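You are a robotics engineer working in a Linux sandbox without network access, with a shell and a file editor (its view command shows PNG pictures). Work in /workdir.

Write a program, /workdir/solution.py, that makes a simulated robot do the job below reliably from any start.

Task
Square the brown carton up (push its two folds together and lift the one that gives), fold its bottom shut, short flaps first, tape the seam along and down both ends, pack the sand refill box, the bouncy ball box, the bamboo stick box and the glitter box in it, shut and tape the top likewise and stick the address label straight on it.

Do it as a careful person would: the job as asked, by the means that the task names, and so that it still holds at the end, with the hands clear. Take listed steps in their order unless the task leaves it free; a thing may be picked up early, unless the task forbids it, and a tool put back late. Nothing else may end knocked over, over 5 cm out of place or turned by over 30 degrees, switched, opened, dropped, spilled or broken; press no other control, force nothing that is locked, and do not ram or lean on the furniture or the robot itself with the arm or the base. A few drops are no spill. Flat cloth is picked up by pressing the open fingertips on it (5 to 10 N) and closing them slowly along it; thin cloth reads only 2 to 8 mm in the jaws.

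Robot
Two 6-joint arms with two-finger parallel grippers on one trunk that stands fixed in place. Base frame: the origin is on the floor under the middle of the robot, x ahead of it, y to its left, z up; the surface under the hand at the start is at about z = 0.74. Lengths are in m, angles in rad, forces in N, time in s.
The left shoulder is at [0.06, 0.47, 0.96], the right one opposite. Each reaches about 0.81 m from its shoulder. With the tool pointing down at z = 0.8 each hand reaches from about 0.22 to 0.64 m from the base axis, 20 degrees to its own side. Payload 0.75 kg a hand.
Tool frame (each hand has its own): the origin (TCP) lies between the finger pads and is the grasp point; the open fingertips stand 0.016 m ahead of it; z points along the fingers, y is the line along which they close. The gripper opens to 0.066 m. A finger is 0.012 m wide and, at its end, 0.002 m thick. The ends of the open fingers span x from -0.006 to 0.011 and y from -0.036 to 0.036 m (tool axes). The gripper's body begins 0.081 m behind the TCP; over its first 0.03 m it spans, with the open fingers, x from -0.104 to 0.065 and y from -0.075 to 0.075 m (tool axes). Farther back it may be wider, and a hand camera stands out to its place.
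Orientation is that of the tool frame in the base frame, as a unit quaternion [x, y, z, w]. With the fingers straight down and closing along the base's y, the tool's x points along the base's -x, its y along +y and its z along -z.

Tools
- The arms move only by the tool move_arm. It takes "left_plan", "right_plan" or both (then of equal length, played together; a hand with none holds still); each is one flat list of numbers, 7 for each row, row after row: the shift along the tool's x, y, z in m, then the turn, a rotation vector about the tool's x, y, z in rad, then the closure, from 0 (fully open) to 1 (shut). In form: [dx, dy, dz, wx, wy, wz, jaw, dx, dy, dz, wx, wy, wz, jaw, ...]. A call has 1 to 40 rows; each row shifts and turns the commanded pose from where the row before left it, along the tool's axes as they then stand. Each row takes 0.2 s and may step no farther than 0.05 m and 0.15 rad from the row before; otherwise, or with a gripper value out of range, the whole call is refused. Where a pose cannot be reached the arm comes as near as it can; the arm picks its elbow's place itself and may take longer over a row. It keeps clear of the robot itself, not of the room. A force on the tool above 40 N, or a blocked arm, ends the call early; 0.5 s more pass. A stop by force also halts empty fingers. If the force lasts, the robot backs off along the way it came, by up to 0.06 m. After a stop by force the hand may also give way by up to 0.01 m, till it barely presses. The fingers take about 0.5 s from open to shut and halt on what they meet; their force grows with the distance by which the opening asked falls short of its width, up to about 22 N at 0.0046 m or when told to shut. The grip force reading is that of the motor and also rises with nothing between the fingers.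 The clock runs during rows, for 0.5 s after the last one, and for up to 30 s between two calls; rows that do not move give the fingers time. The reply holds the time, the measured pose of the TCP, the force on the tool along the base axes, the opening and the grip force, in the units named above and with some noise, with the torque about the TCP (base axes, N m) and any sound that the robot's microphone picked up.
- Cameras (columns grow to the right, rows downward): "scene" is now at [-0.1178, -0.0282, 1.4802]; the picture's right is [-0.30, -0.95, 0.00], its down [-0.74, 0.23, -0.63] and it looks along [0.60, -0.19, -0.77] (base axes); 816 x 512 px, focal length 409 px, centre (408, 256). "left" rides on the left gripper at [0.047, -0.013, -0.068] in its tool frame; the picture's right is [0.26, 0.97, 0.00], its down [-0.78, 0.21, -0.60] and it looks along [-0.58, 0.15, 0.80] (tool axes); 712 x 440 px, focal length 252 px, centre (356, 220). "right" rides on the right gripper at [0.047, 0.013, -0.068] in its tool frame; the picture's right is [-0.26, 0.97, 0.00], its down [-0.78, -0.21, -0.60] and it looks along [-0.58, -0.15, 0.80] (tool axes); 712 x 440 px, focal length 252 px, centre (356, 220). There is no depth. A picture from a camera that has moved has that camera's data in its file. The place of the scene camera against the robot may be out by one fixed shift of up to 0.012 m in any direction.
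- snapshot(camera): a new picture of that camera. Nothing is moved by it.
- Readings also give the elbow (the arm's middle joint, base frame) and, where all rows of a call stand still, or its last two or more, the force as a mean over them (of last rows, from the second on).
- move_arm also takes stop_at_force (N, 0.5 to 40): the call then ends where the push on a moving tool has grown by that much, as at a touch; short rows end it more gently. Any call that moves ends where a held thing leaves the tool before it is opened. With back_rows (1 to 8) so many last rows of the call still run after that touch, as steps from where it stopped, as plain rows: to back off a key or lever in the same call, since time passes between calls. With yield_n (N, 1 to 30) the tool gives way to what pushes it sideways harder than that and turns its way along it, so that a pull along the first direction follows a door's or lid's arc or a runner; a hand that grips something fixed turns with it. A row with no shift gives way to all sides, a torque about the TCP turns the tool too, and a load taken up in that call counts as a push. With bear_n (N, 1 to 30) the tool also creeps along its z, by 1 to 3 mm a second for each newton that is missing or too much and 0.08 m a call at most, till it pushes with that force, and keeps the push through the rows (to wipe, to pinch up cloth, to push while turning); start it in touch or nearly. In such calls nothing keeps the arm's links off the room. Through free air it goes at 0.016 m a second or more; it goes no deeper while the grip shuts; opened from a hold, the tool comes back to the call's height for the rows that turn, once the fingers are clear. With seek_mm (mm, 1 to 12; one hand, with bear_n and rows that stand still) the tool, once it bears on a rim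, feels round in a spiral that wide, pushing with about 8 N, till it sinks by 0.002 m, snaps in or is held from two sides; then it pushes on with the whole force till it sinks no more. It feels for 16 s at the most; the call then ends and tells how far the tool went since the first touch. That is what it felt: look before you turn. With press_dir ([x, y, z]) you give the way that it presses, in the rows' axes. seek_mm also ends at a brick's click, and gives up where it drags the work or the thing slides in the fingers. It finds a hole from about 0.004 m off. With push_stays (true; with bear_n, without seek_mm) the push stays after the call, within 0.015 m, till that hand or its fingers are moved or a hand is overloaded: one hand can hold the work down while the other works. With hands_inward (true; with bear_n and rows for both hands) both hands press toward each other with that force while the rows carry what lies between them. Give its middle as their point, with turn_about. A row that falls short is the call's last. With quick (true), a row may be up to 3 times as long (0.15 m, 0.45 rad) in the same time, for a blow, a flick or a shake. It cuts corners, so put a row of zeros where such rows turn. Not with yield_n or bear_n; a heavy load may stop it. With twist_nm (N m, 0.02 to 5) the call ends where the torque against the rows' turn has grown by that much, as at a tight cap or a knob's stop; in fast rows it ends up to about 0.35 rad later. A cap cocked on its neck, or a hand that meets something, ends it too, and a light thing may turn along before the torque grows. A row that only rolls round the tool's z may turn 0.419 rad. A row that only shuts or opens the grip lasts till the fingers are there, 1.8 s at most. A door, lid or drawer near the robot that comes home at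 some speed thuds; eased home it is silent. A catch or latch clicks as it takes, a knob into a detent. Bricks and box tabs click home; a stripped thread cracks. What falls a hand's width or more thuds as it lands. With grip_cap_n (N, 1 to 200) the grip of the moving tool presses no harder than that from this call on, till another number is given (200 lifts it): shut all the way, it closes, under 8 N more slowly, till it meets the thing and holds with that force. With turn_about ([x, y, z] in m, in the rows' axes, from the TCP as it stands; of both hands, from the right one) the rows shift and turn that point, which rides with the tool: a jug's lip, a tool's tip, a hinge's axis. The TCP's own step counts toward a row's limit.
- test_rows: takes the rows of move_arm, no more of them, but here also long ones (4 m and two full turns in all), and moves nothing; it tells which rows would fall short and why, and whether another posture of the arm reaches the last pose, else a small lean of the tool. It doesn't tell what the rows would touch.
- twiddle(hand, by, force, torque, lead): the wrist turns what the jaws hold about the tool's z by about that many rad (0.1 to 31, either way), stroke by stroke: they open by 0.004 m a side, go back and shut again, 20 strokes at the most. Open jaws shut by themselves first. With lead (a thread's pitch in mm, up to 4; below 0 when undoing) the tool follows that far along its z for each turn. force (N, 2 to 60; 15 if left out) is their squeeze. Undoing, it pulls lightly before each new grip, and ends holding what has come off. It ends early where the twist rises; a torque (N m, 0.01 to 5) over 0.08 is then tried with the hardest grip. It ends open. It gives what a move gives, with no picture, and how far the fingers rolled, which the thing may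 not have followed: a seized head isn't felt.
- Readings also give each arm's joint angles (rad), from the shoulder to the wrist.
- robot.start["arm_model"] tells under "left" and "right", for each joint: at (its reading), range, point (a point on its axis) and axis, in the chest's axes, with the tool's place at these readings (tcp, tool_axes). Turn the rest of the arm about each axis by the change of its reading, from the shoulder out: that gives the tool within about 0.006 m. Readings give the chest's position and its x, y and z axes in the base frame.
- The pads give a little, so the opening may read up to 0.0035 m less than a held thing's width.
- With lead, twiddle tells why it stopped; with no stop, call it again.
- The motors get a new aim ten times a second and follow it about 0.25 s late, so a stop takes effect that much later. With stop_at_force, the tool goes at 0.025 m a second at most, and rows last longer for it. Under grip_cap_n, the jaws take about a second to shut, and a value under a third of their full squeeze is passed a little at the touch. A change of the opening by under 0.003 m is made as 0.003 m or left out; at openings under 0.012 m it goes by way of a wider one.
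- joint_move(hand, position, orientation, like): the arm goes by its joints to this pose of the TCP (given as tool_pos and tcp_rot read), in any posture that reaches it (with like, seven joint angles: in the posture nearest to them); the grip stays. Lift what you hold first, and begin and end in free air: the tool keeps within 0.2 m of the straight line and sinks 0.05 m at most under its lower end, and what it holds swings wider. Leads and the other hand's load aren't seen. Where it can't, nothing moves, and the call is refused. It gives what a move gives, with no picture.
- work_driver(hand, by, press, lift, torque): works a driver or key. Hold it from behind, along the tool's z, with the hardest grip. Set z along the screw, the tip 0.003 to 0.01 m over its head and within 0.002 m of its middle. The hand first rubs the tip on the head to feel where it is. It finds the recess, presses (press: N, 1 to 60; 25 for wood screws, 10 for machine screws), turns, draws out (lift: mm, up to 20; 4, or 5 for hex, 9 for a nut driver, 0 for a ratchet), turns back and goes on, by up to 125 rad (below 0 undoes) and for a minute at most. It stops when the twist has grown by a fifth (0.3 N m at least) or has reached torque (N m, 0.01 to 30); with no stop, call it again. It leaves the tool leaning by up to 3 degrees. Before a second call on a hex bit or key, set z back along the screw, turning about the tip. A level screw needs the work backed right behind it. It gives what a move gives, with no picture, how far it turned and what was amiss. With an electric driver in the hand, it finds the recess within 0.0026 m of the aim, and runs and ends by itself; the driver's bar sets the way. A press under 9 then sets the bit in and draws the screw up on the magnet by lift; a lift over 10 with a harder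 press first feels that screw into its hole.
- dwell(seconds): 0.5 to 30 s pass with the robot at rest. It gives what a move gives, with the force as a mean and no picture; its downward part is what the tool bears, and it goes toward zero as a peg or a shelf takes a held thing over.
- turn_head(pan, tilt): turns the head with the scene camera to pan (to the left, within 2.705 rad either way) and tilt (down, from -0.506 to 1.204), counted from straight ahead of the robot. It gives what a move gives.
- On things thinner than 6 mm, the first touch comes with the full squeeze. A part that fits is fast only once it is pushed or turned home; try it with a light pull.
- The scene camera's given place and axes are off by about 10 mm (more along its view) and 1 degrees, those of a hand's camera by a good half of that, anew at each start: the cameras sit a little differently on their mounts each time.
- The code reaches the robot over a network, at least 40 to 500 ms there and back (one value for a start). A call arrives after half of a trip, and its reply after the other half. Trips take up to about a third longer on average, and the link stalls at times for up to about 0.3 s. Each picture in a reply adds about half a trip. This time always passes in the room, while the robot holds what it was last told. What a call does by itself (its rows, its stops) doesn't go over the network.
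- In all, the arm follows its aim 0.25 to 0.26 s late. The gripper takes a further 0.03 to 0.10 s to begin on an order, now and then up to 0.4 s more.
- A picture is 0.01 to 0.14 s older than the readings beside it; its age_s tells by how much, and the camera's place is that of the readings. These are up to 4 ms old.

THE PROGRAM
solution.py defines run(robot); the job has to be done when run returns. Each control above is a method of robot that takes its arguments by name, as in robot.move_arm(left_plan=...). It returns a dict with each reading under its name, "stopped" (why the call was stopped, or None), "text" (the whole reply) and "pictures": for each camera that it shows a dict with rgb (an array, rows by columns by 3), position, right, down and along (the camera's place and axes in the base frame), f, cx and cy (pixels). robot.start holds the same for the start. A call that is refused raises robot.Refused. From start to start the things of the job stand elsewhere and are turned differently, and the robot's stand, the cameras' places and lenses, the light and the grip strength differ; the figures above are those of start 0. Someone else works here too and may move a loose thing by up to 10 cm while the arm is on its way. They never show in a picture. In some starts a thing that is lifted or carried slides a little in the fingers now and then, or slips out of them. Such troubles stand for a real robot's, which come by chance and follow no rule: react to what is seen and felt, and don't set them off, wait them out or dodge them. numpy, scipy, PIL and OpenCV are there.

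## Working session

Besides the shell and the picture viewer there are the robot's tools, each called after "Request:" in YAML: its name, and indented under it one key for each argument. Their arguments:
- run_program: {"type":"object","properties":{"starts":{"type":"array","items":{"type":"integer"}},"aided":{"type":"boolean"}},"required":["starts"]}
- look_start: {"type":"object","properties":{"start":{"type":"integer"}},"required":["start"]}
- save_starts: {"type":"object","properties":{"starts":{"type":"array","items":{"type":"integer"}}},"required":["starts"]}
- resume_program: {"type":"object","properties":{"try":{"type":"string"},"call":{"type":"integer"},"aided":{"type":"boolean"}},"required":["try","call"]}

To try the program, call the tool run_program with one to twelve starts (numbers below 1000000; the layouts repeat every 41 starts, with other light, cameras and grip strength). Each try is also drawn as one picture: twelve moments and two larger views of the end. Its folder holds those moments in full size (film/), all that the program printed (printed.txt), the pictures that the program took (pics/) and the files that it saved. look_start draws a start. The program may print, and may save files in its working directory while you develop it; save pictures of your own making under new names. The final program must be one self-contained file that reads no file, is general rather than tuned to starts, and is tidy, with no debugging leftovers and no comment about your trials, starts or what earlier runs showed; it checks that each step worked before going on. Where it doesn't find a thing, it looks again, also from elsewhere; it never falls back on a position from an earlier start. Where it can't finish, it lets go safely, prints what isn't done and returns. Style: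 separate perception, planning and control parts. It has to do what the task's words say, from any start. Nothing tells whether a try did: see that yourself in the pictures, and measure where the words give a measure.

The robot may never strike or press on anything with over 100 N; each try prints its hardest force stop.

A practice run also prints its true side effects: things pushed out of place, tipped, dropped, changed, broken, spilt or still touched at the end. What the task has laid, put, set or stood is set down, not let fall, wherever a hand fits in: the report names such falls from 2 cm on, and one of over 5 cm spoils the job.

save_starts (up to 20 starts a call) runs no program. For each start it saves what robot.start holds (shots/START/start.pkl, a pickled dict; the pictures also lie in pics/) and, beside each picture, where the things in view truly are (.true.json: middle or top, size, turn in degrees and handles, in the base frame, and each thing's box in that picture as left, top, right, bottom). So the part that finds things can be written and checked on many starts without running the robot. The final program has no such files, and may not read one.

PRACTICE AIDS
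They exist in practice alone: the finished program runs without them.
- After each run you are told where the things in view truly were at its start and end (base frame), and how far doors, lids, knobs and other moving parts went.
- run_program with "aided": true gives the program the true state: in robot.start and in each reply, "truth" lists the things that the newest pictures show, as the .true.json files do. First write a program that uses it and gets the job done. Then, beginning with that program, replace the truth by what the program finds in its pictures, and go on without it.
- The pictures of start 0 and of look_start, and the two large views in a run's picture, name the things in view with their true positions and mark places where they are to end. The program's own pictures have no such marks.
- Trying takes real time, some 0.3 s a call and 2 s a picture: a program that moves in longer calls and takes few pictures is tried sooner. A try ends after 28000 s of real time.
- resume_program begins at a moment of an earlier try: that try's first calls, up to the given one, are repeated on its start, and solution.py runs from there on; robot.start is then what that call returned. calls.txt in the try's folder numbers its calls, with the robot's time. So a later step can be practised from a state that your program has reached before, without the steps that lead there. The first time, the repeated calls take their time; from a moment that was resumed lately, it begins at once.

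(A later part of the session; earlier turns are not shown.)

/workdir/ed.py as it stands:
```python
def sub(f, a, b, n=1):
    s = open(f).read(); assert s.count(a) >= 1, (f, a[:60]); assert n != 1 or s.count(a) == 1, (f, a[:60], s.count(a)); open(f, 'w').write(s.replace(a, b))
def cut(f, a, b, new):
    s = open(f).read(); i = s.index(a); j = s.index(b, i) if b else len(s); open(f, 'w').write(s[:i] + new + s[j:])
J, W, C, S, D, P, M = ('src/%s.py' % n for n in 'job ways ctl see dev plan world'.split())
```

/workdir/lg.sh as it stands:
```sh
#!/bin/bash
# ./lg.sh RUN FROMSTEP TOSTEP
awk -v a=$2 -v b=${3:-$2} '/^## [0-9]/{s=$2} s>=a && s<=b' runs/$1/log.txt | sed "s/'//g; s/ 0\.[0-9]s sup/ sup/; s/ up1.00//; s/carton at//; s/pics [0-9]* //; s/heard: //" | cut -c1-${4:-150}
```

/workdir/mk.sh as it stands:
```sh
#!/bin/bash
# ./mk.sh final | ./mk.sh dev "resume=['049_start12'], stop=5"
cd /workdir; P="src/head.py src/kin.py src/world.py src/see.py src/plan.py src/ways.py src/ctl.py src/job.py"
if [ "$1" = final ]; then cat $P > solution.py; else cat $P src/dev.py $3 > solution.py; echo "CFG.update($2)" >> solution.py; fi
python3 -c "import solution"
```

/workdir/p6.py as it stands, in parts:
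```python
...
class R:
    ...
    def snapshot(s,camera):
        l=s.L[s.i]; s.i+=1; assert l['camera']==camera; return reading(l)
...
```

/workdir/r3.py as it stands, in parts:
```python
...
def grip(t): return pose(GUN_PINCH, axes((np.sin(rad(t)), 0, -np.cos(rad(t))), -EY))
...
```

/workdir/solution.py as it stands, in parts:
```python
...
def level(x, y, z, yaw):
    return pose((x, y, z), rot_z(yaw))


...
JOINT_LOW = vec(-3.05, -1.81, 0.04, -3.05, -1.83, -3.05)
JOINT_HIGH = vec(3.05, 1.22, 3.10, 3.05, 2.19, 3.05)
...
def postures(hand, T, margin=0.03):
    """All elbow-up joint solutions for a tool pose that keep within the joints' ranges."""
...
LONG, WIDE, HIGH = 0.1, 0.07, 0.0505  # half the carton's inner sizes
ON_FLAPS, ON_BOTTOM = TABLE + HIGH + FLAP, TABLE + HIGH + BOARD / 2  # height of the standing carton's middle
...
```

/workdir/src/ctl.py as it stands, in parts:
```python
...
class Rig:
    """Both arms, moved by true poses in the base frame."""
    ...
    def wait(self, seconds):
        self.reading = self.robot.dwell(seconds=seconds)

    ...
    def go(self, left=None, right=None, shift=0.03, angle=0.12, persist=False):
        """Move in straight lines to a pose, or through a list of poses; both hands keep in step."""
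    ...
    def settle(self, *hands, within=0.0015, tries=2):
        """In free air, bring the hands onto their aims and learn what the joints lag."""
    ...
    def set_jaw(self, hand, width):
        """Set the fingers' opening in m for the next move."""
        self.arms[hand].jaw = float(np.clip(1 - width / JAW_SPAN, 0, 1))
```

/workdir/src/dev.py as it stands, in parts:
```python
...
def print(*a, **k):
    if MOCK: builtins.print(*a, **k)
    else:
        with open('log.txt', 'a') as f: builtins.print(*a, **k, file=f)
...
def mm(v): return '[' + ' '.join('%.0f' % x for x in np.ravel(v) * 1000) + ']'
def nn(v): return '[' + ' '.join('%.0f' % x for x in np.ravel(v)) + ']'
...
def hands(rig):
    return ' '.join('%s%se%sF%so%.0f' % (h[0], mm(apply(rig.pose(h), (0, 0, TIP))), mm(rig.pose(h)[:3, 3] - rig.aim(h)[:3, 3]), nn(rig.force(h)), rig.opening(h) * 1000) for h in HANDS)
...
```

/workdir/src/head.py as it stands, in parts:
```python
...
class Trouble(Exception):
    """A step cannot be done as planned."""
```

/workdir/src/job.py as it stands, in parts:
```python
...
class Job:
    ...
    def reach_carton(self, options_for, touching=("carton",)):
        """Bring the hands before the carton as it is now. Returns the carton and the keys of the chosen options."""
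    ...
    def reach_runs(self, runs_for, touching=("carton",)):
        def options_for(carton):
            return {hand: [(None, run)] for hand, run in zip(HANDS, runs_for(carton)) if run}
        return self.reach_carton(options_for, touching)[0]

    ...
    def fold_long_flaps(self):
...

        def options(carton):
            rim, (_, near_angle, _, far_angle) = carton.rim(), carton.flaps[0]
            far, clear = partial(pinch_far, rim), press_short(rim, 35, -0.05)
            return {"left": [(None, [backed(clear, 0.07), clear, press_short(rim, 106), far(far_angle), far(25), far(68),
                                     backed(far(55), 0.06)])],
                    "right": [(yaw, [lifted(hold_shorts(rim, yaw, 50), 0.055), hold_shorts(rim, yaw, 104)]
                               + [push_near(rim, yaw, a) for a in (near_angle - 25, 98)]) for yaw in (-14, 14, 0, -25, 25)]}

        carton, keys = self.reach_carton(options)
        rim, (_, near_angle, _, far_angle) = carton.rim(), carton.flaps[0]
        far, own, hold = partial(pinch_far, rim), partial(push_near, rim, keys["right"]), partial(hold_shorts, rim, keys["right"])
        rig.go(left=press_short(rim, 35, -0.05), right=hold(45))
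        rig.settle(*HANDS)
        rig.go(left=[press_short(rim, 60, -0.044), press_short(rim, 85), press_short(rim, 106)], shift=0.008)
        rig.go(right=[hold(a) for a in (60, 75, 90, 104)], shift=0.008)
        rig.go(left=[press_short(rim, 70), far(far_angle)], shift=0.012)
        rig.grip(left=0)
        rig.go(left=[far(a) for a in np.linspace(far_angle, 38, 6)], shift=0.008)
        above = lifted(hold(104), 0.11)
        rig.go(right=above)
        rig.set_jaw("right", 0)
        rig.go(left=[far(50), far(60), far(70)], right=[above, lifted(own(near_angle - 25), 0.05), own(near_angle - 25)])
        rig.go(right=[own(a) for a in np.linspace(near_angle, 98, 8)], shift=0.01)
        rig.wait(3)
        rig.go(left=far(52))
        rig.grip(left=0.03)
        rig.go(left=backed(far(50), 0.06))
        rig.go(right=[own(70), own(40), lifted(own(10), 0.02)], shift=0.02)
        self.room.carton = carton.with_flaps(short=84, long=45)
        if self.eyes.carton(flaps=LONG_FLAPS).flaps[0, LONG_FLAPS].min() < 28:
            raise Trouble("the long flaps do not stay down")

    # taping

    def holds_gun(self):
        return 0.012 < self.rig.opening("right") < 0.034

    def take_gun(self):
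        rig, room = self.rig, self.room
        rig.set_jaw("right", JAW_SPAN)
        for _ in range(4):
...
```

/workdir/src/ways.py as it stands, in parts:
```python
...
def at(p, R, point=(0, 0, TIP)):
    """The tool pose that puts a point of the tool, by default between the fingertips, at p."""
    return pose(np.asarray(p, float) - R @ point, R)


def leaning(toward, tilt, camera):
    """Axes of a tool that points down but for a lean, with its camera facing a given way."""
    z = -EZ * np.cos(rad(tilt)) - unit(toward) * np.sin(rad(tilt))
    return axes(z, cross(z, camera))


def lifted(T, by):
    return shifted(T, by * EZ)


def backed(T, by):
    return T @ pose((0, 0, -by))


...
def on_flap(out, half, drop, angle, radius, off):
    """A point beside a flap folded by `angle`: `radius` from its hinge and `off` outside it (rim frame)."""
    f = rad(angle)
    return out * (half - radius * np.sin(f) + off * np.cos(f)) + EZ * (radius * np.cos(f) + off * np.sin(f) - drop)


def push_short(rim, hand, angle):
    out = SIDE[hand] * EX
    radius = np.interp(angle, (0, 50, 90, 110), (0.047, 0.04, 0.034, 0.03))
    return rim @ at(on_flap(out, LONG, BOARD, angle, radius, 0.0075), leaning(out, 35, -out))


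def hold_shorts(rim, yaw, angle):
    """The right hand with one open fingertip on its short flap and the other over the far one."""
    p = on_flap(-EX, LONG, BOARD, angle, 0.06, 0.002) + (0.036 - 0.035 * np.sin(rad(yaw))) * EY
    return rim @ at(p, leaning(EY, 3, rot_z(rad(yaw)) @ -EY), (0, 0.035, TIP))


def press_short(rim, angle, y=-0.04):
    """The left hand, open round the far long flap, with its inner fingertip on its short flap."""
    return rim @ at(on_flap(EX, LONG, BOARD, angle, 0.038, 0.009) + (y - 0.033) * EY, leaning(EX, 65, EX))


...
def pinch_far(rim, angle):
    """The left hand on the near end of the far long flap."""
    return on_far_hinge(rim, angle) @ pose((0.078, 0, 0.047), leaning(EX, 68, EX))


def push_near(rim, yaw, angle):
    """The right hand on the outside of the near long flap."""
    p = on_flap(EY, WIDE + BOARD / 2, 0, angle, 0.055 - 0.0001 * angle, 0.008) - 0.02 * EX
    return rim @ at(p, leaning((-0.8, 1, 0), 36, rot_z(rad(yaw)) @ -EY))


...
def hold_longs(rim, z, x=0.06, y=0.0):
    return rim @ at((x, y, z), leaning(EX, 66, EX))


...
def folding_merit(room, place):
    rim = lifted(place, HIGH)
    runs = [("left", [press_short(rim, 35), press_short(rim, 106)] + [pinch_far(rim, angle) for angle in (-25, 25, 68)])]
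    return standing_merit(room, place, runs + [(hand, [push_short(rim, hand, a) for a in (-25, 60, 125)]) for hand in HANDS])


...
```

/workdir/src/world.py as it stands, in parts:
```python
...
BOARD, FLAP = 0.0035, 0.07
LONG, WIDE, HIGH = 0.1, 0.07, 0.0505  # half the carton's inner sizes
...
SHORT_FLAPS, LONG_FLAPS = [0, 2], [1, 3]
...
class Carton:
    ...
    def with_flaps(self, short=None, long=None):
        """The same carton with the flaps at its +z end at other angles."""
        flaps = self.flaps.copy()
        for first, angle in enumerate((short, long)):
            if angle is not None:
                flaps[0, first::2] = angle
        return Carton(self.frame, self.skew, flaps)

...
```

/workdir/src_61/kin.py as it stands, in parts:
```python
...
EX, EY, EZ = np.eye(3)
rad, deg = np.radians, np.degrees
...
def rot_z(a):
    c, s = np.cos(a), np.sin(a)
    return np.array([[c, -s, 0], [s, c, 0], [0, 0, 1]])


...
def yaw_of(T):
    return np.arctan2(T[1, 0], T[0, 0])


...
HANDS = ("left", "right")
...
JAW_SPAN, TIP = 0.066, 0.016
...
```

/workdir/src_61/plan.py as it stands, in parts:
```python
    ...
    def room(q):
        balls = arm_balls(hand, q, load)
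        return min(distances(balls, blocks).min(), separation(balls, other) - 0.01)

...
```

View /tmp/a.png

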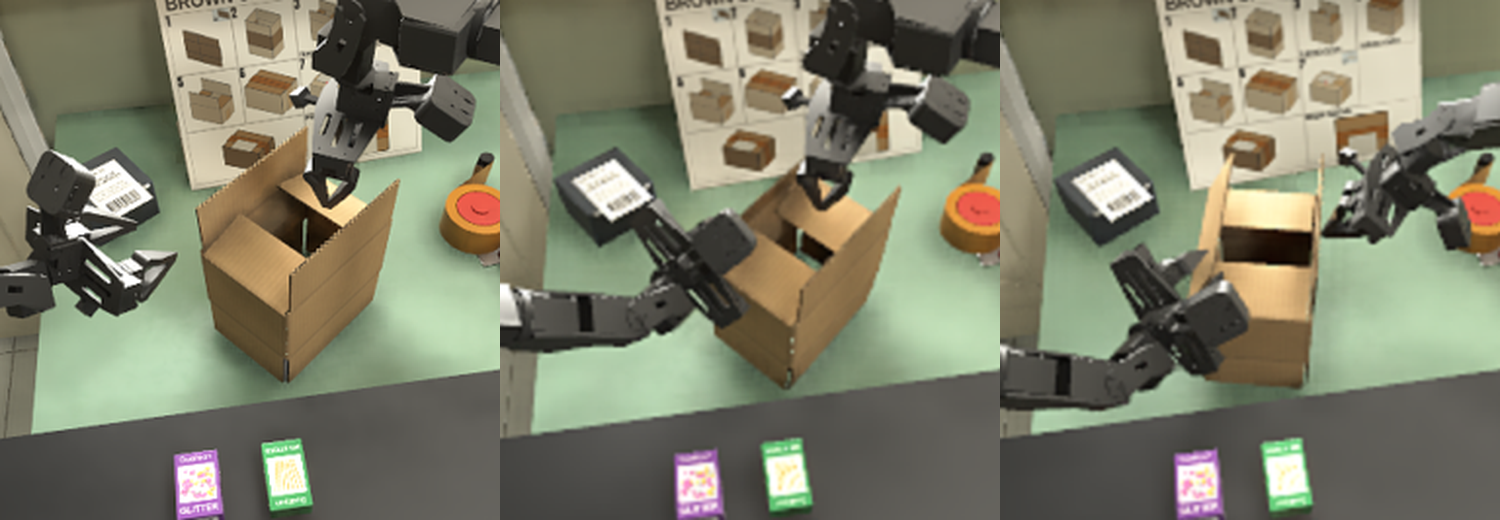

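```bash
cd /workdir && cat > /tmp/extra2.py <<'E'
def _att(s, step):
    try: return step()
    except s.troubles as why: return why
Job.attempt = _att
def _short(self):
    rig = self.rig
    rig.set_jaw("left", JAW_SPAN); rig.set_jaw("right", JAW_SPAN)
    angles = np.linspace(0, 128, 13)
    rim = self.reach_runs(lambda c: [[push_short(c.rim(), h, a) for a in (-28, *angles[::3])] for h in HANDS]).rim()
    def tr(tag):
        o = rig.robot.snapshot(camera='scene'); print('t%.0f' % rig.robot.t, tag, [(t['name'][13:], t['now']) for t in o['truth'] if 'bottom flap' in t['name']], hands(rig))
    rig.go(**{h: push_short(rim, h, -15) for h in HANDS})
    rig.settle(*HANDS)
    first = 0
    for top, secs in ((128, 5), (128, 15), (128, 30), (128, 30), (145, 30)):
        rig.go(**{h: [push_short(rim, h, a) for a in np.linspace(first, top, 10)] for h in HANDS}, shift=0.008)
        rig.wait(secs); tr('held')
        rig.go(**{h: [push_short(rim, h, a) for a in (110, 85, 60, 45)] for h in HANDS}); first = 45
        rig.wait(1); tr('free')
    rig.wait(20); tr('later')
Job.fold_short_flaps = _short
E
./mk.sh dev "resume=['061_start2'],stop=5,rescue=True,watch=900" /tmp/extra2.py
```

```text
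(no output)
```

Request:
resume_program:
  try: "061_start2"
  call: 146
  aided: true

```text
start 2: the program ran to its end; ended at 434 s after 59 calls; force stops 0; side effects: order sand is still touched; order sticks is still touched; order balls is still touched; order glitter is still touched; picture: runs/067_start2/film.png
truly, at the start (base frame, m): brown carton middle [0.412, -0.105, 0.742], turned -88.0 degrees; sand refill box middle [0.318, 0.062, 0.758], turned -174.0 degrees; brown carton inside top [0.367, -0.106, 0.813], turned -88.0 degrees; bouncy ball box middle [0.434, 0.172, 0.757], turned -14.0 degrees; bamboo stick box middle [0.302, 0.164, 0.755], turned -118.0 degrees; glitter box middle [0.577, -0.014, 0.756], turned 128.0 degrees; address label middle [0.59, 0.136, 0.815], turned -58.0 degrees; brown carton left bottom flap middle [0.328, -0.078, 0.748], turned to 0.0 degrees (shut 90.0, open 0.0); brown carton front bottom flap middle [0.325, -0.108, 0.742], turned to 0.0 degrees (shut 90.0, open 0.0); brown carton back bottom flap middle [0.331, -0.248, 0.751], turned to 0.0 degrees (shut 90.0, open 0.0); brown carton left wall middle [0.41, -0.074, 0.748], turned to 2.0 degrees (shut 90.0, open 0.0); brown carton back wall middle [0.418, -0.244, 0.751], turned to 178.0 degrees (shut 90.0, open 0.0); brown carton left top flap middle [0.493, -0.071, 0.748], turned to 0.0 degrees (shut 90.0, open 0.0); label feeder middle [0.612, 0.149, 0.777], turned -58.0 degrees; brown carton front top flap middle [0.498, -0.101, 0.742], turned to 0.0 degrees (shut 90.0, open 0.0); brown carton back top flap middle [0.504, -0.241, 0.751], turned to 0.0 degrees (shut 90.0, open 0.0)
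truly, at the end (base frame, m): brown carton middle [0.309, -0.163, 0.861], turned -50.0 degrees; sand refill box middle [-0.022, -0.054, 0.851], turned 90.0 degrees; brown carton inside top [0.364, -0.116, 0.906], turned -50.0 degrees; bouncy ball box middle [-0.023, 0.034, 0.85], turned 90.0 degrees; bamboo stick box middle [0.077, -0.057, 0.848], turned 90.0 degrees; glitter box middle [0.079, 0.037, 0.849], turned -91.0 degrees; address label middle [0.59, 0.136, 0.815], turned -58.0 degrees; brown carton left bottom flap middle [0.321, -0.067, 0.917], turned to 75.4 degrees (shut 90.0, open 0.0); brown carton right bottom flap middle [0.41, -0.169, 0.917], turned to 75.6 degrees (shut 90.0, open 0.0); brown carton left wall middle [0.3, -0.04, 0.861], turned to 88.1 degrees (shut 90.0, open 0.0); brown carton right wall middle [0.431, -0.196, 0.861], turned to 88.1 degrees (shut 90.0, open 0.0); brown carton front bottom flap middle [0.309, -0.163, 0.948], turned to 0.2 degrees (shut 90.0, open 0.0); brown carton back bottom flap middle [0.422, -0.074, 0.948], turned to 0.0 degrees (shut 90.0, open 0.0); brown carton back wall middle [0.422, -0.074, 0.861], turned to 91.9 degrees (shut 90.0, open 0.0); brown carton left top flap middle [0.3, -0.04, 0.779], turned to -0.0 degrees (shut 90.0, open 0.0); brown carton right top flap middle [0.431, -0.196, 0.779], turned to -0.0 degrees (shut 90.0, open 0.0)
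truly, parts that move: brown carton left bottom flap turns from 90 (shut) to 0 (open) degrees: 0 at the start, 0 to 125.5 on the way, 75.4 at the end; brown carton front bottom flap turns from 90 (shut) to 0 (open) degrees: 0 at the start, 0 to 0.2 on the way, 0.2 at the end; brown carton back bottom flap turns from 90 (shut) to 0 (open) degrees: 0 at the start, 0 to 0 on the way, 0 at the end; brown carton left wall turns from 90 (shut) to 0 (open) degrees: 2 at the start, 2 to 93.5 on the way, 88.1 at the end; brown carton back wall turns from 90 (shut) to 0 (open) degrees: 178 at the start, 86.5 to 178 on the way, 91.9 at the end; brown carton left top flap turns from 90 (shut) to 0 (open) degrees: 0 at the start, 0 to 0 on the way, -0 at the end; brown carton front top flap turns from 90 (shut) to 0 (open) degrees: 0 at the start, 0 to 5.8 on the way, 1.4 at the end; brown carton back top flap turns from 90 (shut) to 0 (open) degrees: 0 at the start, 0 to 0 on the way, 0 at the end
```

```bash
cd /workdir && ./lg.sh 067_start2 3 8 260
```

```text
## 3 stand the carton up: t230 call 146 real 0
t240 slr sup0.82 [387 -79 814] yaw90 up0.00 th92 fl[-0 0 -0 0] err [8 5 -0]0.3 th-0 [0 -0 0 0] 
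t253 slr sup0.87 [363 -118 861] yaw129 th90 fl[-0 0 -0 0] err [8 4 -1]0.6 th-0 [1 3 3 0] 
## 4 fold the bottoms short flaps: t253 call 163 real 48
t266 slr sup0.92 [363 -118 862] yaw129 th90 fl[-0 0 -0 0] err [7 4 -1]0.4 th0 [1 3 0 0] 
t279 held [(right bottom flap, 115.1), (left bottom flap, 112.2), (front bottom flap, 0.2), (back bottom flap, 0.0)] l[327 -60 900]e[2 -1 5]F[2 -2 7]o66 r[412 -167 897]e[-4 2 2]F[-0 1 6]o66
t282 free [(left bottom flap, 64.6), (right bottom flap, 66.9), (front bottom flap, 0.2), (back bottom flap, 0.0)] l[322 -53 936]e[0 2 -5]F[6 -14 -2]o66 r[417 -174 939]e[-2 -1 -2]F[2 1 -6]o66
t301 held [(right bottom flap, 118.5), (left bottom flap, 119.0), (front bottom flap, 0.2), (back bottom flap, 0.0)] l[327 -59 896]e[2 -1 1]F[1 -2 5]o66 r[412 -167 894]e[-4 2 -1]F[-2 0 6]o66
t304 free [(left bottom flap, 70.9), (right bottom flap, 70.8), (front bottom flap, 0.2), (back bottom flap, 0.0)] l[321 -53 935]e[-1 2 -6]F[5 -9 -4]o66 r[418 -176 941]e[-1 -3 -1]F[-0 0 -6]o66
t337 held [(right bottom flap, 120.6), (left bottom flap, 123.9), (front bottom flap, 0.2), (back bottom flap, 0.0)] l[327 -58 894]e[2 0 -1]F[2 -1 6]o66 r[412 -168 893]e[-4 1 -2]F[-3 0 4]o66
t340 free [(right bottom flap, 72.2), (left bottom flap, 74.1), (front bottom flap, 0.2), (back bottom flap, 0.0)] l[321 -53 936]e[-1 1 -5]F[5 -12 -2]o66 r[416 -175 939]e[-3 -2 -3]F[1 2 -5]o66
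t374 held [(right bottom flap, 120.5), (left bottom flap, 124.4), (front bottom flap, 0.2), (back bottom flap, 0.0)] l[327 -59 893]e[2 -1 -2]F[0 1 4]o66 r[411 -168 892]e[-5 1 -2]F[-3 0 4]o66
t377 free [(right bottom flap, 72.3), (left bottom flap, 74.6), (front bottom flap, 0.2), (back bottom flap, 0.0)] l[323 -53 937]e[1 2 -4]F[7 -14 -1]o66 r[417 -175 940]e[-2 -2 -2]F[-0 1 -6]o66
t410 held [(right bottom flap, 125.6), (left bottom flap, 124.5), (front bottom flap, 0.2), (back bottom flap, 0.0)] l[325 -56 895]e[3 -1 8]F[4 -4 1]o66 r[415 -168 890]e[-4 5 3]F[-3 2 10]o66
t414 free [(left bottom flap, 75.4), (right bottom flap, 75.6), (front bottom flap, 0.2), (back bottom flap, 0.0)] l[323 -54 936]e[1 0 -5]F[7 -15 -1]o66 r[416 -175 938]e[-3 -3 -3]F[1 1 -6]o66
t434 later [(left bottom flap, 75.4), (right bottom flap, 75.6), (front bottom flap, 0.2), (back bottom flap, 0.0)] l[321 -53 939]e[-1 2 -2]F[3 -6 -2]o66 r[418 -176 944]e[-1 -3 3]F[4 3 -2]o66
## 5 fold the bottoms long flaps: t434 call 205 real 311
```

```bash
cd /workdir && cat >> /tmp/extra.py <<'E'
E
cat > /tmp/extra3.py <<'E'
def _att(s, step):
    try: return step()
    except s.troubles as why: return why
Job.attempt = _att
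def describe(c):
    F = c.frame
    return 'at%s yaw%.0f up%s th%.1f fl%s' % (mm(F[:3, 3]), deg(yaw_of(F)), nn(deg(F[2, :2])), deg(c.skew), nn(c.flaps[0]))
ROWS_PER_CALL = 40
_play2 = Rig.play
def _split(s, left=None, right=None, persist=False):
    n = max(len(p) for p in (left, right) if p is not None)
    if not s.verbose or n <= 8 or s.robot.n < 181: return _play2(s, left, right, persist)
    for i in range(0, n, 6):
        r = _play2(s, left and left[min(i, len(left) - 1):i + 6], right and right[min(i, len(right) - 1):i + 6], persist)
    return r
Rig.play = _split
E
./mk.sh dev "resume=['066_start2'],stop=6,rescue=True,watch=900,verbose={5:2}" /tmp/extra3.py
```

```text
(no output)
```

Request:
resume_program:
  try: "066_start2"
  call: 179
  aided: true

```text
start 2: the program ran to its end; ended at 326 s after 47 calls; force stops 0; side effects: order sand is still touched; order sticks is still touched; order balls is still touched; order glitter is still touched; picture: runs/068_start2/film.png
truly, at the start (base frame, m): brown carton middle [0.412, -0.105, 0.742], turned -88.0 degrees; sand refill box middle [0.318, 0.062, 0.758], turned -174.0 degrees; brown carton inside top [0.367, -0.106, 0.813], turned -88.0 degrees; bouncy ball box middle [0.434, 0.172, 0.757], turned -14.0 degrees; bamboo stick box middle [0.302, 0.164, 0.755], turned -118.0 degrees; glitter box middle [0.577, -0.014, 0.756], turned 128.0 degrees; address label middle [0.59, 0.136, 0.815], turned -58.0 degrees; brown carton left bottom flap middle [0.328, -0.078, 0.748], turned to 0.0 degrees (shut 90.0, open 0.0); brown carton front bottom flap middle [0.325, -0.108, 0.742], turned to 0.0 degrees (shut 90.0, open 0.0); brown carton back bottom flap middle [0.331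, -0.248, 0.751], turned to 0.0 degrees (shut 90.0, open 0.0); brown carton left wall middle [0.41, -0.074, 0.748], turned to 2.0 degrees (shut 90.0, open 0.0); brown carton back wall middle [0.418, -0.244, 0.751], turned to 178.0 degrees (shut 90.0, open 0.0); brown carton left top flap middle [0.493, -0.071, 0.748], turned to 0.0 degrees (shut 90.0, open 0.0); label feeder middle [0.612, 0.149, 0.777], turned -58.0 degrees; brown carton front top flap middle [0.498, -0.101, 0.742], turned to 0.0 degrees (shut 90.0, open 0.0); brown carton back top flap middle [0.504, -0.241, 0.751], turned to 0.0 degrees (shut 90.0, open 0.0)
truly, at the end (base frame, m): brown carton middle [0.31, -0.164, 0.861], turned -47.0 degrees; sand refill box middle [-0.022, -0.054, 0.851], turned 90.0 degrees; brown carton inside top [0.362, -0.115, 0.906], turned -47.0 degrees; bouncy ball box middle [-0.023, 0.034, 0.85], turned 90.0 degrees; bamboo stick box middle [0.077, -0.057, 0.848], turned 90.0 degrees; glitter box middle [0.079, 0.037, 0.849], turned -91.0 degrees; address label middle [0.59, 0.136, 0.815], turned -58.0 degrees; brown carton front bottom flap middle [0.329, -0.146, 0.936], turned to 48.2 degrees (shut 90.0, open 0.0); brown carton left bottom flap middle [0.317, -0.066, 0.91], turned to 86.5 degrees (shut 90.0, open 0.0); brown carton left wall middle [0.293, -0.04, 0.861], turned to 89.9 degrees (shut 90.0, open 0.0); brown carton right bottom flap middle [0.408, -0.163, 0.91], turned to 86.6 degrees (shut 90.0, open 0.0); brown carton back bottom flap middle [0.4, -0.08, 0.941], turned to 35.8 degrees (shut 90.0, open 0.0); brown carton back wall middle [0.415, -0.065, 0.861], turned to 90.1 degrees (shut 90.0, open 0.0); brown carton right wall middle [0.432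, -0.189, 0.861], turned to 89.9 degrees (shut 90.0, open 0.0); brown carton left top flap middle [0.293, -0.04, 0.779], turned to -0.0 degrees (shut 90.0, open 0.0); brown carton front top flap middle [0.31, -0.163, 0.775], turned to 1.0 degrees (shut 90.0, open 0.0)
truly, parts that move: brown carton left bottom flap turns from 90 (shut) to 0 (open) degrees: 0 at the start, 0 to 124.6 on the way, 86.5 at the end; brown carton front bottom flap turns from 90 (shut) to 0 (open) degrees: 0 at the start, -8.3 to 88.4 on the way, 48.2 at the end; brown carton back bottom flap turns from 90 (shut) to 0 (open) degrees: 0 at the start, -2.3 to 64.3 on the way, 35.8 at the end; brown carton left wall turns from 90 (shut) to 0 (open) degrees: 2 at the start, 2 to 93.4 on the way, 89.9 at the end; brown carton back wall turns from 90 (shut) to 0 (open) degrees: 178 at the start, 86.6 to 178 on the way, 90.1 at the end; brown carton left top flap turns from 90 (shut) to 0 (open) degrees: 0 at the start, 0 to 0 on the way, -0 at the end; brown carton front top flap turns from 90 (shut) to 0 (open) degrees: 0 at the start, -4.8 to 6.8 on the way, 1 at the end; brown carton back top flap turns from 90 (shut) to 0 (open) degrees: 0 at the start, 0 to 1.5 on the way, 1.5 at the end
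```

```bash
cd /workdir && ./lg.sh 068_start2 5 8 260
```

```text
## 5 fold the bottoms long flaps: t282 call 179 real 0
  t289.0 l[339 54 972]e[0 1 -2]F[1 -2 5]o66 r[359 -156 999]e[-0 -1 -3]F[0 0 3]o66 at[364 -118 861] yaw130 up[0 -0] th89.3 fl[73 0 74 0]
t289 slr sup0.88 [364 -118 861] yaw130 up[0 -0] th89.3 fl[73 0 74 0] err [9 3 -1]1.0 th-0 [-0 -1 -0 -1] 
  t291.2 l[377 7 938]e[-3 3 -6]F[-8 8 3]o66 r[363 -160 951]e[0 -1 1]F[0 2 5]o66 at[363 -118 862] yaw129 up[-0 -0] th89.3 fl[73 -0 74 0]
  t292.2 l[381 6 942]e[1 1 -2]F[-7 12 2]o66 r[363 -160 950]e[0 -1 -1]F[1 2 5]o66 at[363 -118 862] yaw129 up[0 -0] th89.3 fl[73 -0 74 0]
  t293.1 l[380 4 942]e[-0 -1 -1]F[0 1 -6]o66 r[363 -159 949]e[0 -0 -2]F[0 1 3]o66 at[363 -119 862] yaw130 up[-0 -1] th89.3 fl[73 -0 74 0]
  t295.5 l[390 -22 910]e[1 -2 5]F[-5 9 7]o66 r[363 -159 948]e[0 -1 -2]F[-0 1 5]o66 at[365 -121 861] yaw129 up[-0 0] th87.3 fl[103 -1 74 0]
  t297.8 l[390 -23 909]e[1 -2 4]F[-4 6 5]o66 r[353 -144 896]e[2 1 2]F[1 2 6]o66 at[351 -123 861] yaw130 up[0 -0] th87.9 fl[102 -2 104 0]
  t299.6 l[386 -19 947]e[-0 0 -5]F[-2 -0 -6]o66 r[353 -144 896]e[2 1 1]F[0 1 6]o66 at[352 -123 861] yaw130 up[0 -0] th87.9 fl[84 -2 105 0]
  t301.2 l[383 -23 950]e[-4 -3 -2]F[-3 -2 -2]o2 r[354 -143 895]e[2 1 1]F[1 2 7]o65 at[355 -120 862] yaw128 up[0 -0] th90.2 fl[82 -8 105 -2]
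  t303.3 l[374 -29 950]e[-2 -1 0]F[-6 12 5]o2 r[354 -144 895]e[2 1 0]F[2 -0 6]o66 at[355 -120 862] yaw128 up[0 -1] th90.1 fl[83 -7 106 14]
  t305.1 l[364 -39 945]e[-3 -3 2]F[-4 11 4]o2 r[354 -144 894]e[2 1 0]F[2 3 6]o66 at[354 -121 863] yaw128 up[-0 -1] th89.1 fl[83 -5 107 33]
  t306.7 l[364 -39 945]e[-3 -3 2]F[-4 9 5]o2 r[353 -146 1001]e[2 -1 -4]F[2 0 -6]o66 at[354 -121 863] yaw129 up[-0 -1] th89.0 fl[83 -1 86 33]
  t308.8 l[359 -43 934]e[-0 -1 1]F[-2 11 5]o2 r[315 -187 1006]e[-0 -0 -1]F[7 6 1]o0 at[357 -119 862] yaw129 up[-0 -0] th88.5 fl[86 -1 88 55]
  t310.2 l[355 -47 931]e[-1 -2 6]F[-4 13 10]o3 r[307 -197 960]e[1 0 0]F[1 0 6]o0 at[355 -121 863] yaw129 up[-0 -1] th88.7 fl[87 -1 88 63]
  t312.1 l[364 -41 929]e[7 3 4]F[1 12 8]o3 r[338 -171 963]e[-2 -2 0]F[-12 -11 0]o0 at[366 -116 864] yaw131 up[-2 0] th88.2 fl[87 18 89 64]
  t314.1 l[364 -41 929]e[7 3 4]F[-1 10 8]o3 r[361 -151 942]e[-0 -0 2]F[-11 -10 4]o0 at[367 -116 864] yaw131 up[-1 -0] th88.1 fl[88 57 89 64]
  t315.8 l[367 -40 929]e[10 5 4]F[2 9 8]o3 r[371 -145 929]e[4 1 16]F[-2 -5 19]o0 at[370 -114 862] yaw131 up[-1 -0] th88.4 fl[90 75 89 64]
  t320.8 l[366 -38 935]e[5 2 -1]F[4 -11 0]o2 r[370 -147 918]e[4 -0 6]F[1 -2 9]o0 at[367 -116 861] yaw132 up[-0 -0] th89.3 fl[90 87 89 51]
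  t322.1 l[366 -39 936]e[4 2 0]F[4 -10 0]o30 r[370 -147 918]e[4 -0 5]F[2 -2 8]o0 at[367 -116 861] yaw132 up[-0 -0] th89.2 fl[90 88 90 36]
  t323.4 l[314 -9 948]e[1 -0 -4]F[4 -12 -6]o30 r[369 -146 917]e[3 0 5]F[1 -1 9]o0 at[363 -114 861] yaw133 up[-0 -0] th90.3 fl[90 88 90 36]
  t325.5 l[313 -8 947]e[0 1 -4]F[4 -11 -6]o30 r[332 -176 982]e[0 -1 -3]F[6 6 -2]o0 at[362 -115 861] yaw133 up[0 -0] th89.9 fl[86 48 87 36]
t326 slr sup0.82 [362 -115 861] yaw133 up[0 -0] th89.9 fl[86 48 87 36] err [8 4 -1]0.7 th-0 [-3 0 -1 0] 
## 6 tape the bottom: t326 call 226 real 114
```

```bash
cd /workdir && python3 - <<'E'
from ed import *
sub(W, '''def push_near(rim, yaw, angle):''', '''def press_far(rim, yaw, angle):
    """The right hand's open fingertips on the outside of the far long flap."""
    p = on_flap(-EY, WIDE + BOARD / 2, 0, angle, 0.048, 0.002 + 0.006 * np.cos(rad(angle))) - 0.035 * EX
    return rim @ at(p, leaning(EY, 3, rot_z(rad(np.clip(yaw, -6, 6))) @ -EY))


def hold_far(rim, z):
    return hold_longs(rim, z, 0.06, -0.032)


def push_near(rim, yaw, angle):''')
cut(J, "        def options(carton):\n            rim, (_, near_angle", "    # taping", '''        def options(carton):
            rim, (_, near_angle, _, far_angle) = carton.rim(), carton.flaps[0]
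            far, clear = partial(pinch_far, rim), press_short(rim, 35, -0.05)
            return {"left": [(None, [backed(clear, 0.07), clear, press_short(rim, 106), far(far_angle), far(25), far(55),
                                     backed(far(50), 0.06), hold_far(rim, 0)])],
                    "right": [(yaw, [lifted(hold_shorts(rim, yaw, 50), 0.055), hold_shorts(rim, yaw, 104), press_far(rim, yaw, 70)]
                               + [push_near(rim, yaw, a) for a in (near_angle - 25, 98)]) for yaw in (-14, 14, 0, -25, 25)]}

        carton, keys = self.reach_carton(options)
        rim, (_, near_angle, _, far_angle) = carton.rim(), carton.flaps[0]
        hold, press, own = (partial(way, rim, keys["right"]) for way in (hold_shorts, press_far, push_near))
        far = partial(pinch_far, rim)
        rig.go(left=press_short(rim, 35, -0.05), right=hold(45))
        rig.settle(*HANDS)
        rig.go(left=[press_short(rim, 60, -0.044), press_short(rim, 85), press_short(rim, 106)], shift=0.008)
        rig.go(right=[hold(a) for a in (60, 75, 90, 104)], shift=0.008)
        rig.go(left=[press_short(rim, 70), far(far_angle)], shift=0.012)
        rig.grip(left=0)
        rig.go(left=[far(a) for a in np.linspace(far_angle, 38, 6)], shift=0.008)
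        rig.go(right=lifted(hold(104), 0.095))
        rig.go(left=[far(55), far(55)], right=[lifted(press(52), 0.045), lifted(press(52), 0.012)], shift=0.02)
        rig.go(left=far(52), right=press(52), shift=0.008)
        rig.grip(left=0.016)
        rig.go(left=backed(far(50), 0.06), shift=0.02)
        rig.set_jaw("left", 0)
        rig.go(left=[hold_far(rim, 0.09)] * 3 + [hold_far(rim, 0.02)], right=[press(a) for a in (60, 72, 86, 98)], shift=0.02)
        rig.go(left=hold_far(rim, -0.01), shift=0.008)
        rig.go(right=lifted(press(98), 0.115))
        rig.set_jaw("right", 0)
        rig.go(right=[lifted(own(near_angle - 25), 0.055), own(near_angle - 25)])
        rig.go(right=[own(a) for a in np.linspace(near_angle, 102, 8)], shift=0.01)
        rig.wait(3)
        rig.go(left=[hold_longs(rim, 0.03, 0.07, -0.045), hold_longs(rim, 0.06, 0.08, -0.065), hold_longs(rim, 0.09, 0.14, -0.06)],
               right=[own(70), own(40), lifted(own(10), 0.02)], shift=0.02)
        self.room.carton = carton.with_flaps(short=86, long=52)
        if self.eyes.carton(flaps=LONG_FLAPS).flaps[0, LONG_FLAPS].min() < 33:
            raise Trouble("the long flaps do not stay down")

''')
sub(W, "[pinch_far(rim, angle) for angle in (-25, 25, 68)]", "[pinch_far(rim, angle) for angle in (-25, 25, 55)]")
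E
grep -n "def carton" -A42 src/see.py; ./mk.sh dev "truth=True"; timeout 250 python3 mock.py 2 | tail -5
```

```text
335:def carton_model(carton, skew_spread=0.04, flap_spread=4):
336-    def lying(x):
337-        return Carton.lying_on(level(x[0], x[1], TABLE, x[2]) @ pose(WIDE * np.cos(x[3]) * EY), x[3])
338-
339-    def standing(x):
340-        return Carton(level(x[0], x[1], carton.frame[2, 3], x[2]), x[3], [x[4:], carton.flaps[1]])
341-
342-    def shapes(c):
343-        return [("card", c.panels())]
344-
345-    if carton.lies():
346-        return Model(lying, shapes, [*carton.frame[:2, 3], yaw_of(carton.ground()), carton.skew], (*PLACE_SPREAD, skew_spread))
347-    return Model(standing, shapes, [*numbers(carton.frame), carton.skew, *carton.flaps[0]],
348-                 np.r_[PLACE_SPREAD, skew_spread, np.ones(4) * flap_spread])
349-
350-
351-def found(views, model_for, colour, z, yaws, most=4, within=lambda place: True):
352-    """The best fit of a thing to any patch of its colour in the robot's reach, as (merit, model)."""
353-    best, places = (-np.inf, None), []
354-    for place in (view.on_plane(uv, z) for view in views for uv in view.blobs(colour)[:3 * most]):
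355-        if -0.15 < place[0] < 0.74 and -0.74 < place[1] < 0.45 and within(place) and all(np.linalg.norm(place - p) > 0.03 for p in places):
356-            places.append(place)
357-    for place in places[:most]:
358-        model = model_for().search(views, [place], yaws).fit(views, (10, 6, 4))
359-        best = max(best, (model.merit(views), model), key=lambda k: k[0])
360-    return best
361-
362-
363-def slot_darkness(view, ground):
364-    """How dark the flat carton is where the slots between its upper flaps should be."""
365-    x, y = np.meshgrid(np.r_[np.linspace(-0.11, -0.06, 8), np.linspace(0.06, 0.11, 8)], np.linspace(-0.052, -0.028, 25))
366-    uv = view.pixels(apply(view.inward @ ground, np.dstack([x, y, np.full(x.shape, 0.01)])))
367-    shade, seen = sample(view.brightness, uv), sample(view.blind, uv).max(axis=0) == 0
368-    return (1 - shade.min(axis=0) / np.median(shade, axis=0))[seen].sum() / (seen.sum() + 1)
369-
370-
371-def table_bounds(view):
372-    """The x of the table's near edge and of the foot of the leaflet, and the y of the table's left edge."""
373-    xs, ys = np.arange(0.18, 0.85, 0.003), np.arange(-0.6, 0.5, 0.003)
374-    x, y = np.meshgrid(xs, ys, indexing="ij")
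375-    uv = view.pixels(apply(view.inward, np.dstack([x, y, np.full(x.shape, TABLE)])))
376-    table = cv2.morphologyEx((sample(view.mask("table"), uv) > 0.5).astype(np.uint8), cv2.MORPH_OPEN, np.ones((3, 3)))
377-    _, patches, stats, _ = cv2.connectedComponentsWithStats(table)
--
530:    def carton(self, skews=(), flaps=(), others=()):
531-        """The carton. It may have been opened to one of the skews, have had the listed flaps folded, or be one of the others."""
532-        old = self.room.carton
533-        guesses = [Carton.lying_on(old.ground(), rad(skew)) for skew in skews] or [old, *others]
534-        views, spread = self.views_of(old.frame[:3, 3]), 0.1 if skews else 0.04
535-
536-        def search(views):
537-            places = [shifted(old.frame, (x, y, 0))[:3, 3] for x, y in product(np.linspace(-0.1, 0.1, 5), repeat=2)]
538-            models = [carton_model(guess, spread) for guess in guesses]
539-            return [None] + [m.search(views[:1], places, m.x[2] + vec(-0.5, 0, 0.5)).fit(views) for m in models]
540-
541-        model = self.followed("carton", views, [carton_model(guess, spread) for guess in guesses], search)
542-        for k in flaps:
543-            model.scan(views, 4 + k, np.arange(-42, 100, 6), 3 * k + 1)
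544-        self.room.carton = model.fit(views, (6, 4)).thing()
545-        return self.room.carton
546-
547-    def box(self, name):
548-        old = self.room.boxes[name]
549-        find = partial(find_box, name=name, floors=(TABLE, STAND), tumbled=True, others=self.room.gun_blocks())
550-        self.room.boxes[name] = box = self.followed(name, self.views_of(old.frame[:3, 3]), [box_model(name, old)], find).thing()
551-        if box.frame[:3, 0] @ old.frame[:3, 0] < 0:
552-            box.frame = box.frame @ level(0, 0, 0, np.pi)
553-        return box
554-
555-    def gun(self):
556-        self.room.gun = self.followed("tape gun", self.views_of(apply(self.room.gun, ROLL)), [gun_model(self.room.gun)], find_gun).thing()
557-        return self.room.gun
558-
559-    def everything(self):
560-        """Look for all loose things anew."""
561-        room = self.room
562-        looks = [self.carton] * (room.carton is not None) + [self.gun] * (room.gun is not None)
563-        for look in looks + [partial(self.box, name) for name in room.boxes]:
564-            with suppress(Trouble):
565-                look()
566-
567-    def grip_on_gun(self, grip):
568-        """The tool's pose in the frame of the gun that it holds."""
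569-        tool, views = self.rig.pose("right"), [self.view(camera, False) for camera in ("right", "scene")]
570-        views[0].blind[1:-1, 1:-1] = 0
571-        return inv(held_gun_model(tool @ inv(grip)).fit(views, (40, 24, 12, 8, 4, 4)).thing()) @ tool
572-
2 t 242 5:low merit {'left': 0.7, 'right': -inf} | 5:!! TROUBLE t219 fold the bottom's long flaps the right hand cannot work at [ 0.37 -0.16 0.93] ['reach_carton:1872', 'reach:1866', 'begin:44', 'begin:1 | 5:low merit {'left': 0.7, 'right': -inf} | 5:!! TROUBLE t229 fold the bottom's long flaps the right hand cannot work at [ 0.37 -0.16 0.93] ['reach_carton:1872', 'reach:1866', 'begin:44', 'begin:1 | 5:low merit {'left': 0.7, 'right': -inf} | 5:!! TROUBLE t235 fold the bottom's long flaps the right hand cannot work at [ 0.37 -0.16 0.93] ['reach_carton:1872', 'reach:1866', 'begin:44', 'begin:1
```

```bash
cd /workdir && ./mk.sh final; cat > r6.py <<'E'
from solution import *
from builtins import print
np.set_printoptions(precision=2, suppress=True)
print(JOINT_LOW, JOINT_HIGH)
for z in (ON_FLAPS, ON_BOTTOM):
  rim = level(0.372, -0.115, z + HIGH, rad(128))
  for yaw in (-14, 14):
    for nm, T in (('above', lifted(hold_shorts(rim, yaw, 104), 0.095)), ('hold', hold_shorts(rim, yaw, 104)), ('press52', press_far(rim, yaw, 52)), ('press52up', lifted(press_far(rim, yaw, 52), 0.045)), ('press98', press_far(rim, yaw, 98)), ('up', lifted(press_far(rim, yaw, 98), 0.115)), ('near', push_near(rim, yaw, -25)), ('near', push_near(rim, yaw, 98))):
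        print(z, yaw, nm, postures('right', T))
E
python3 r6.py
```

```text
[-3.05 -1.81  0.04 -3.05 -1.83 -3.05] [3.05 1.22 3.1  3.05 2.19 3.05]
0.8605 -14 above [array([ 0.85,  0.23,  1.45, -0.01,  1.41, -2.71])]
0.8605 -14 hold [array([ 0.85,  0.31,  1.66, -0.01,  1.12, -2.7 ])]
0.8605 -14 press52 [array([ 0.77,  0.5 ,  1.19, -0.01,  1.4 , -2.93])]
0.8605 -14 press52up [array([ 0.77,  0.49,  1.05, -0.01,  1.55, -2.93])]
0.8605 -14 press98 [array([ 0.77,  0.48,  1.36, -0.01,  1.25, -2.93])]
0.8605 -14 up [array([ 0.77,  0.44,  1.03, -0.01,  1.62, -2.93])]
0.8605 -14 near [array([ 0.62, -0.22,  2.24, -2.51, -0.72, -0.1 ])]
0.8605 -14 near [array([0.63, 0.1 , 2.05, 0.73, 0.61, 2.92]), array([ 0.63,  0.1 ,  2.05, -2.41, -0.61, -0.22])]
0.8605 14 above []
0.8605 14 hold []
0.8605 14 press52 []
0.8605 14 press52up []
0.8605 14 press98 []
0.8605 14 up []
0.8605 14 near [array([ 0.62, -0.22,  2.24,  0.63,  0.72,  2.54]), array([ 0.62, -0.22,  2.24, -2.51, -0.72, -0.6 ])]
0.8605 14 near [array([0.63, 0.1 , 2.05, 0.73, 0.61, 2.42]), array([ 0.63,  0.1 ,  2.05, -2.41, -0.61, -0.72])]
0.79225 -14 above [array([ 0.85,  0.28,  1.61, -0.01,  1.2 , -2.7 ])]
0.79225 -14 hold [array([ 0.85,  0.42,  1.75, -0.01,  0.93, -2.7 ])]
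0.79225 -14 press52 [array([ 0.77,  0.55,  1.33, -0.01,  1.21, -2.93])]
0.79225 -14 press52up [array([ 0.77,  0.51,  1.25, -0.01,  1.33, -2.93])]
0.79225 -14 press98 [array([ 0.77,  0.56,  1.46, -0.01,  1.07, -2.92])]
0.79225 -14 up [array([ 0.77,  0.44,  1.25, -0.01,  1.39, -2.93])]
0.79225 -14 near [array([ 0.62, -0.08,  2.37,  0.88,  0.52,  2.73]), array([ 0.62, -0.08,  2.37, -2.26, -0.52, -0.41])]
0.79225 -14 near [array([0.63, 0.25, 2.13, 1.02, 0.47, 2.59]), array([ 0.63,  0.25,  2.13, -2.12, -0.47, -0.55])]
0.79225 14 above []
0.79225 14 hold []
0.79225 14 press52 []
0.79225 14 press52up []
0.79225 14 press98 []
0.79225 14 up []
0.79225 14 near [array([ 0.62, -0.08,  2.37,  0.88,  0.52,  2.23]), array([ 0.62, -0.08,  2.37, -2.26, -0.52, -0.91])]
0.79225 14 near [array([0.63, 0.25, 2.13, 1.02, 0.47, 2.09]), array([ 0.63,  0.25,  2.13, -2.12, -0.47, -1.06])]
```

```bash
cd /workdir && python3 - <<'E'
from ed import *
cut(W, "def press_far(", "def hold_far(", '''def press_far(rim, yaw, angle):
    """The right hand's shut fingers on the outside of the far long flap."""
    p = on_flap(-EY, WIDE + BOARD / 2, 0, angle, 0.048, 0.002 + 0.006 * np.cos(rad(angle))) - 0.02 * EX
    return rim @ at(p, leaning(EY, 3, rot_z(rad(yaw)) @ -EY))


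''')
sub(W, '''leaning((-0.8, 1, 0), 36, rot_z(rad(yaw)) @ -EY))''', '''leaning((-0.8, 1, 0), 36, rot_z(rad(22 if yaw > 0 else -48)) @ -EY))''')
sub(J, "for yaw in (-14, 14, 0, -25, 25)]}", "for yaw in (-6, 6, -15, 15, -25, 25)]}")
sub(J, "        rig.go(right=lifted(press(98), 0.115))\n        rig.set_jaw(\"right\", 0)\n", "        rig.go(right=lifted(press(98), 0.115))\n")
sub(J, "        rig.go(right=lifted(hold(104), 0.095))\n", "        rig.go(right=lifted(hold(104), 0.095))\n        rig.set_jaw(\"right\", 0)\n")
E
./mk.sh dev "truth=True"; timeout 250 python3 mock.py 2 | tail -5; ./mk.sh dev "resume=['066_start2'],stop=8,rescue=True,watch=900,verbose={5:2}" /tmp/extra3.py
```

```text
2 t 747 13:low merit {'left': 0.35, 'right': 0.49}
```

Request:
resume_program:
  try: "066_start2"
  call: 179
  aided: true

```text
start 2: the program ran to its end; ended at 341 s after 62 calls; force stops 0; side effects: order sand is still touched; order sticks is still touched; order balls is still touched; order glitter is still touched; picture: runs/069_start2/film.png
truly, at the start (base frame, m): brown carton middle [0.412, -0.105, 0.742], turned -88.0 degrees; sand refill box middle [0.318, 0.062, 0.758], turned -174.0 degrees; brown carton inside top [0.367, -0.106, 0.813], turned -88.0 degrees; bouncy ball box middle [0.434, 0.172, 0.757], turned -14.0 degrees; bamboo stick box middle [0.302, 0.164, 0.755], turned -118.0 degrees; glitter box middle [0.577, -0.014, 0.756], turned 128.0 degrees; address label middle [0.59, 0.136, 0.815], turned -58.0 degrees; brown carton left bottom flap middle [0.328, -0.078, 0.748], turned to 0.0 degrees (shut 90.0, open 0.0); brown carton front bottom flap middle [0.325, -0.108, 0.742], turned to 0.0 degrees (shut 90.0,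 open 0.0); brown carton back bottom flap middle [0.331, -0.248, 0.751], turned to 0.0 degrees (shut 90.0, open 0.0); brown carton left wall middle [0.41, -0.074, 0.748], turned to 2.0 degrees (shut 90.0, open 0.0); brown carton back wall middle [0.418, -0.244, 0.751], turned to 178.0 degrees (shut 90.0, open 0.0); brown carton left top flap middle [0.493, -0.071, 0.748], turned to 0.0 degrees (shut 90.0, open 0.0); label feeder middle [0.612, 0.149, 0.777], turned -58.0 degrees; brown carton front top flap middle [0.498, -0.101, 0.742], turned to 0.0 degrees (shut 90.0, open 0.0); brown carton back top flap middle [0.504, -0.241, 0.751], turned to 0.0 degrees (shut 90.0, open 0.0)
truly, at the end (base frame, m): brown carton middle [0.245, -0.18, 0.861], turned -70.0 degrees; sand refill box middle [-0.022, -0.054, 0.851], turned 90.0 degrees; brown carton inside top [0.312, -0.156, 0.906], turned -70.0 degrees; bouncy ball box middle [-0.023, 0.034, 0.85], turned 90.0 degrees; bamboo stick box middle [0.077, -0.057, 0.848], turned 90.0 degrees; glitter box middle [0.079, 0.037, 0.849], turned -91.0 degrees; address label middle [0.59, 0.136, 0.815], turned -58.0 degrees; brown carton right bottom flap middle [0.336, -0.219, 0.917], turned to 76.4 degrees (shut 90.0, open 0.0); brown carton back bottom flap middle [0.374, -0.134, 0.947], turned to 10.8 degrees (shut 90.0, open 0.0); brown carton front bottom flap middle [0.244, -0.181, 0.948], turned to -1.5 degrees (shut 90.0, open 0.0); brown carton left bottom flap middle [0.289, -0.092, 0.919], turned to 72.7 degrees (shut 90.0, open 0.0); brown carton right wall middle [0.348, -0.252, 0.861], turned to 89.5 degrees (shut 90.0, open 0.0); brown carton back wall middle [0.38, -0.132, 0.861], turned to 90.5 degrees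 (shut 90.0, open 0.0); brown carton left wall middle [0.277, -0.06, 0.861], turned to 89.5 degrees (shut 90.0, open 0.0); brown carton right top flap middle [0.347, -0.252, 0.779], turned to -0.0 degrees (shut 90.0, open 0.0); brown carton back top flap middle [0.38, -0.132, 0.775], turned to 0.3 degrees (shut 90.0, open 0.0)
truly, parts that move: brown carton left bottom flap turns from 90 (shut) to 0 (open) degrees: 0 at the start, 0 to 103.8 on the way, 72.7 at the end; brown carton front bottom flap turns from 90 (shut) to 0 (open) degrees: 0 at the start, -8.2 to 0.2 on the way, -1.5 at the end; brown carton back bottom flap turns from 90 (shut) to 0 (open) degrees: 0 at the start, -2.2 to 51.6 on the way, 10.8 at the end; brown carton left wall turns from 90 (shut) to 0 (open) degrees: 2 at the start, 2 to 91.2 on the way, 89.5 at the end; brown carton back wall turns from 90 (shut) to 0 (open) degrees: 178 at the start, 88.8 to 178 on the way, 90.5 at the end; brown carton left top flap turns from 90 (shut) to 0 (open) degrees: 0 at the start, 0 to 0.3 on the way, 0.3 at the end; brown carton front top flap turns from 90 (shut) to 0 (open) degrees: 0 at the start, -0.4 to 2.2 on the way, 0.8 at the end; brown carton back top flap turns from 90 (shut) to 0 (open) degrees: 0 at the start, -0.3 to 1.4 on the way, 0.3 at the end
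```

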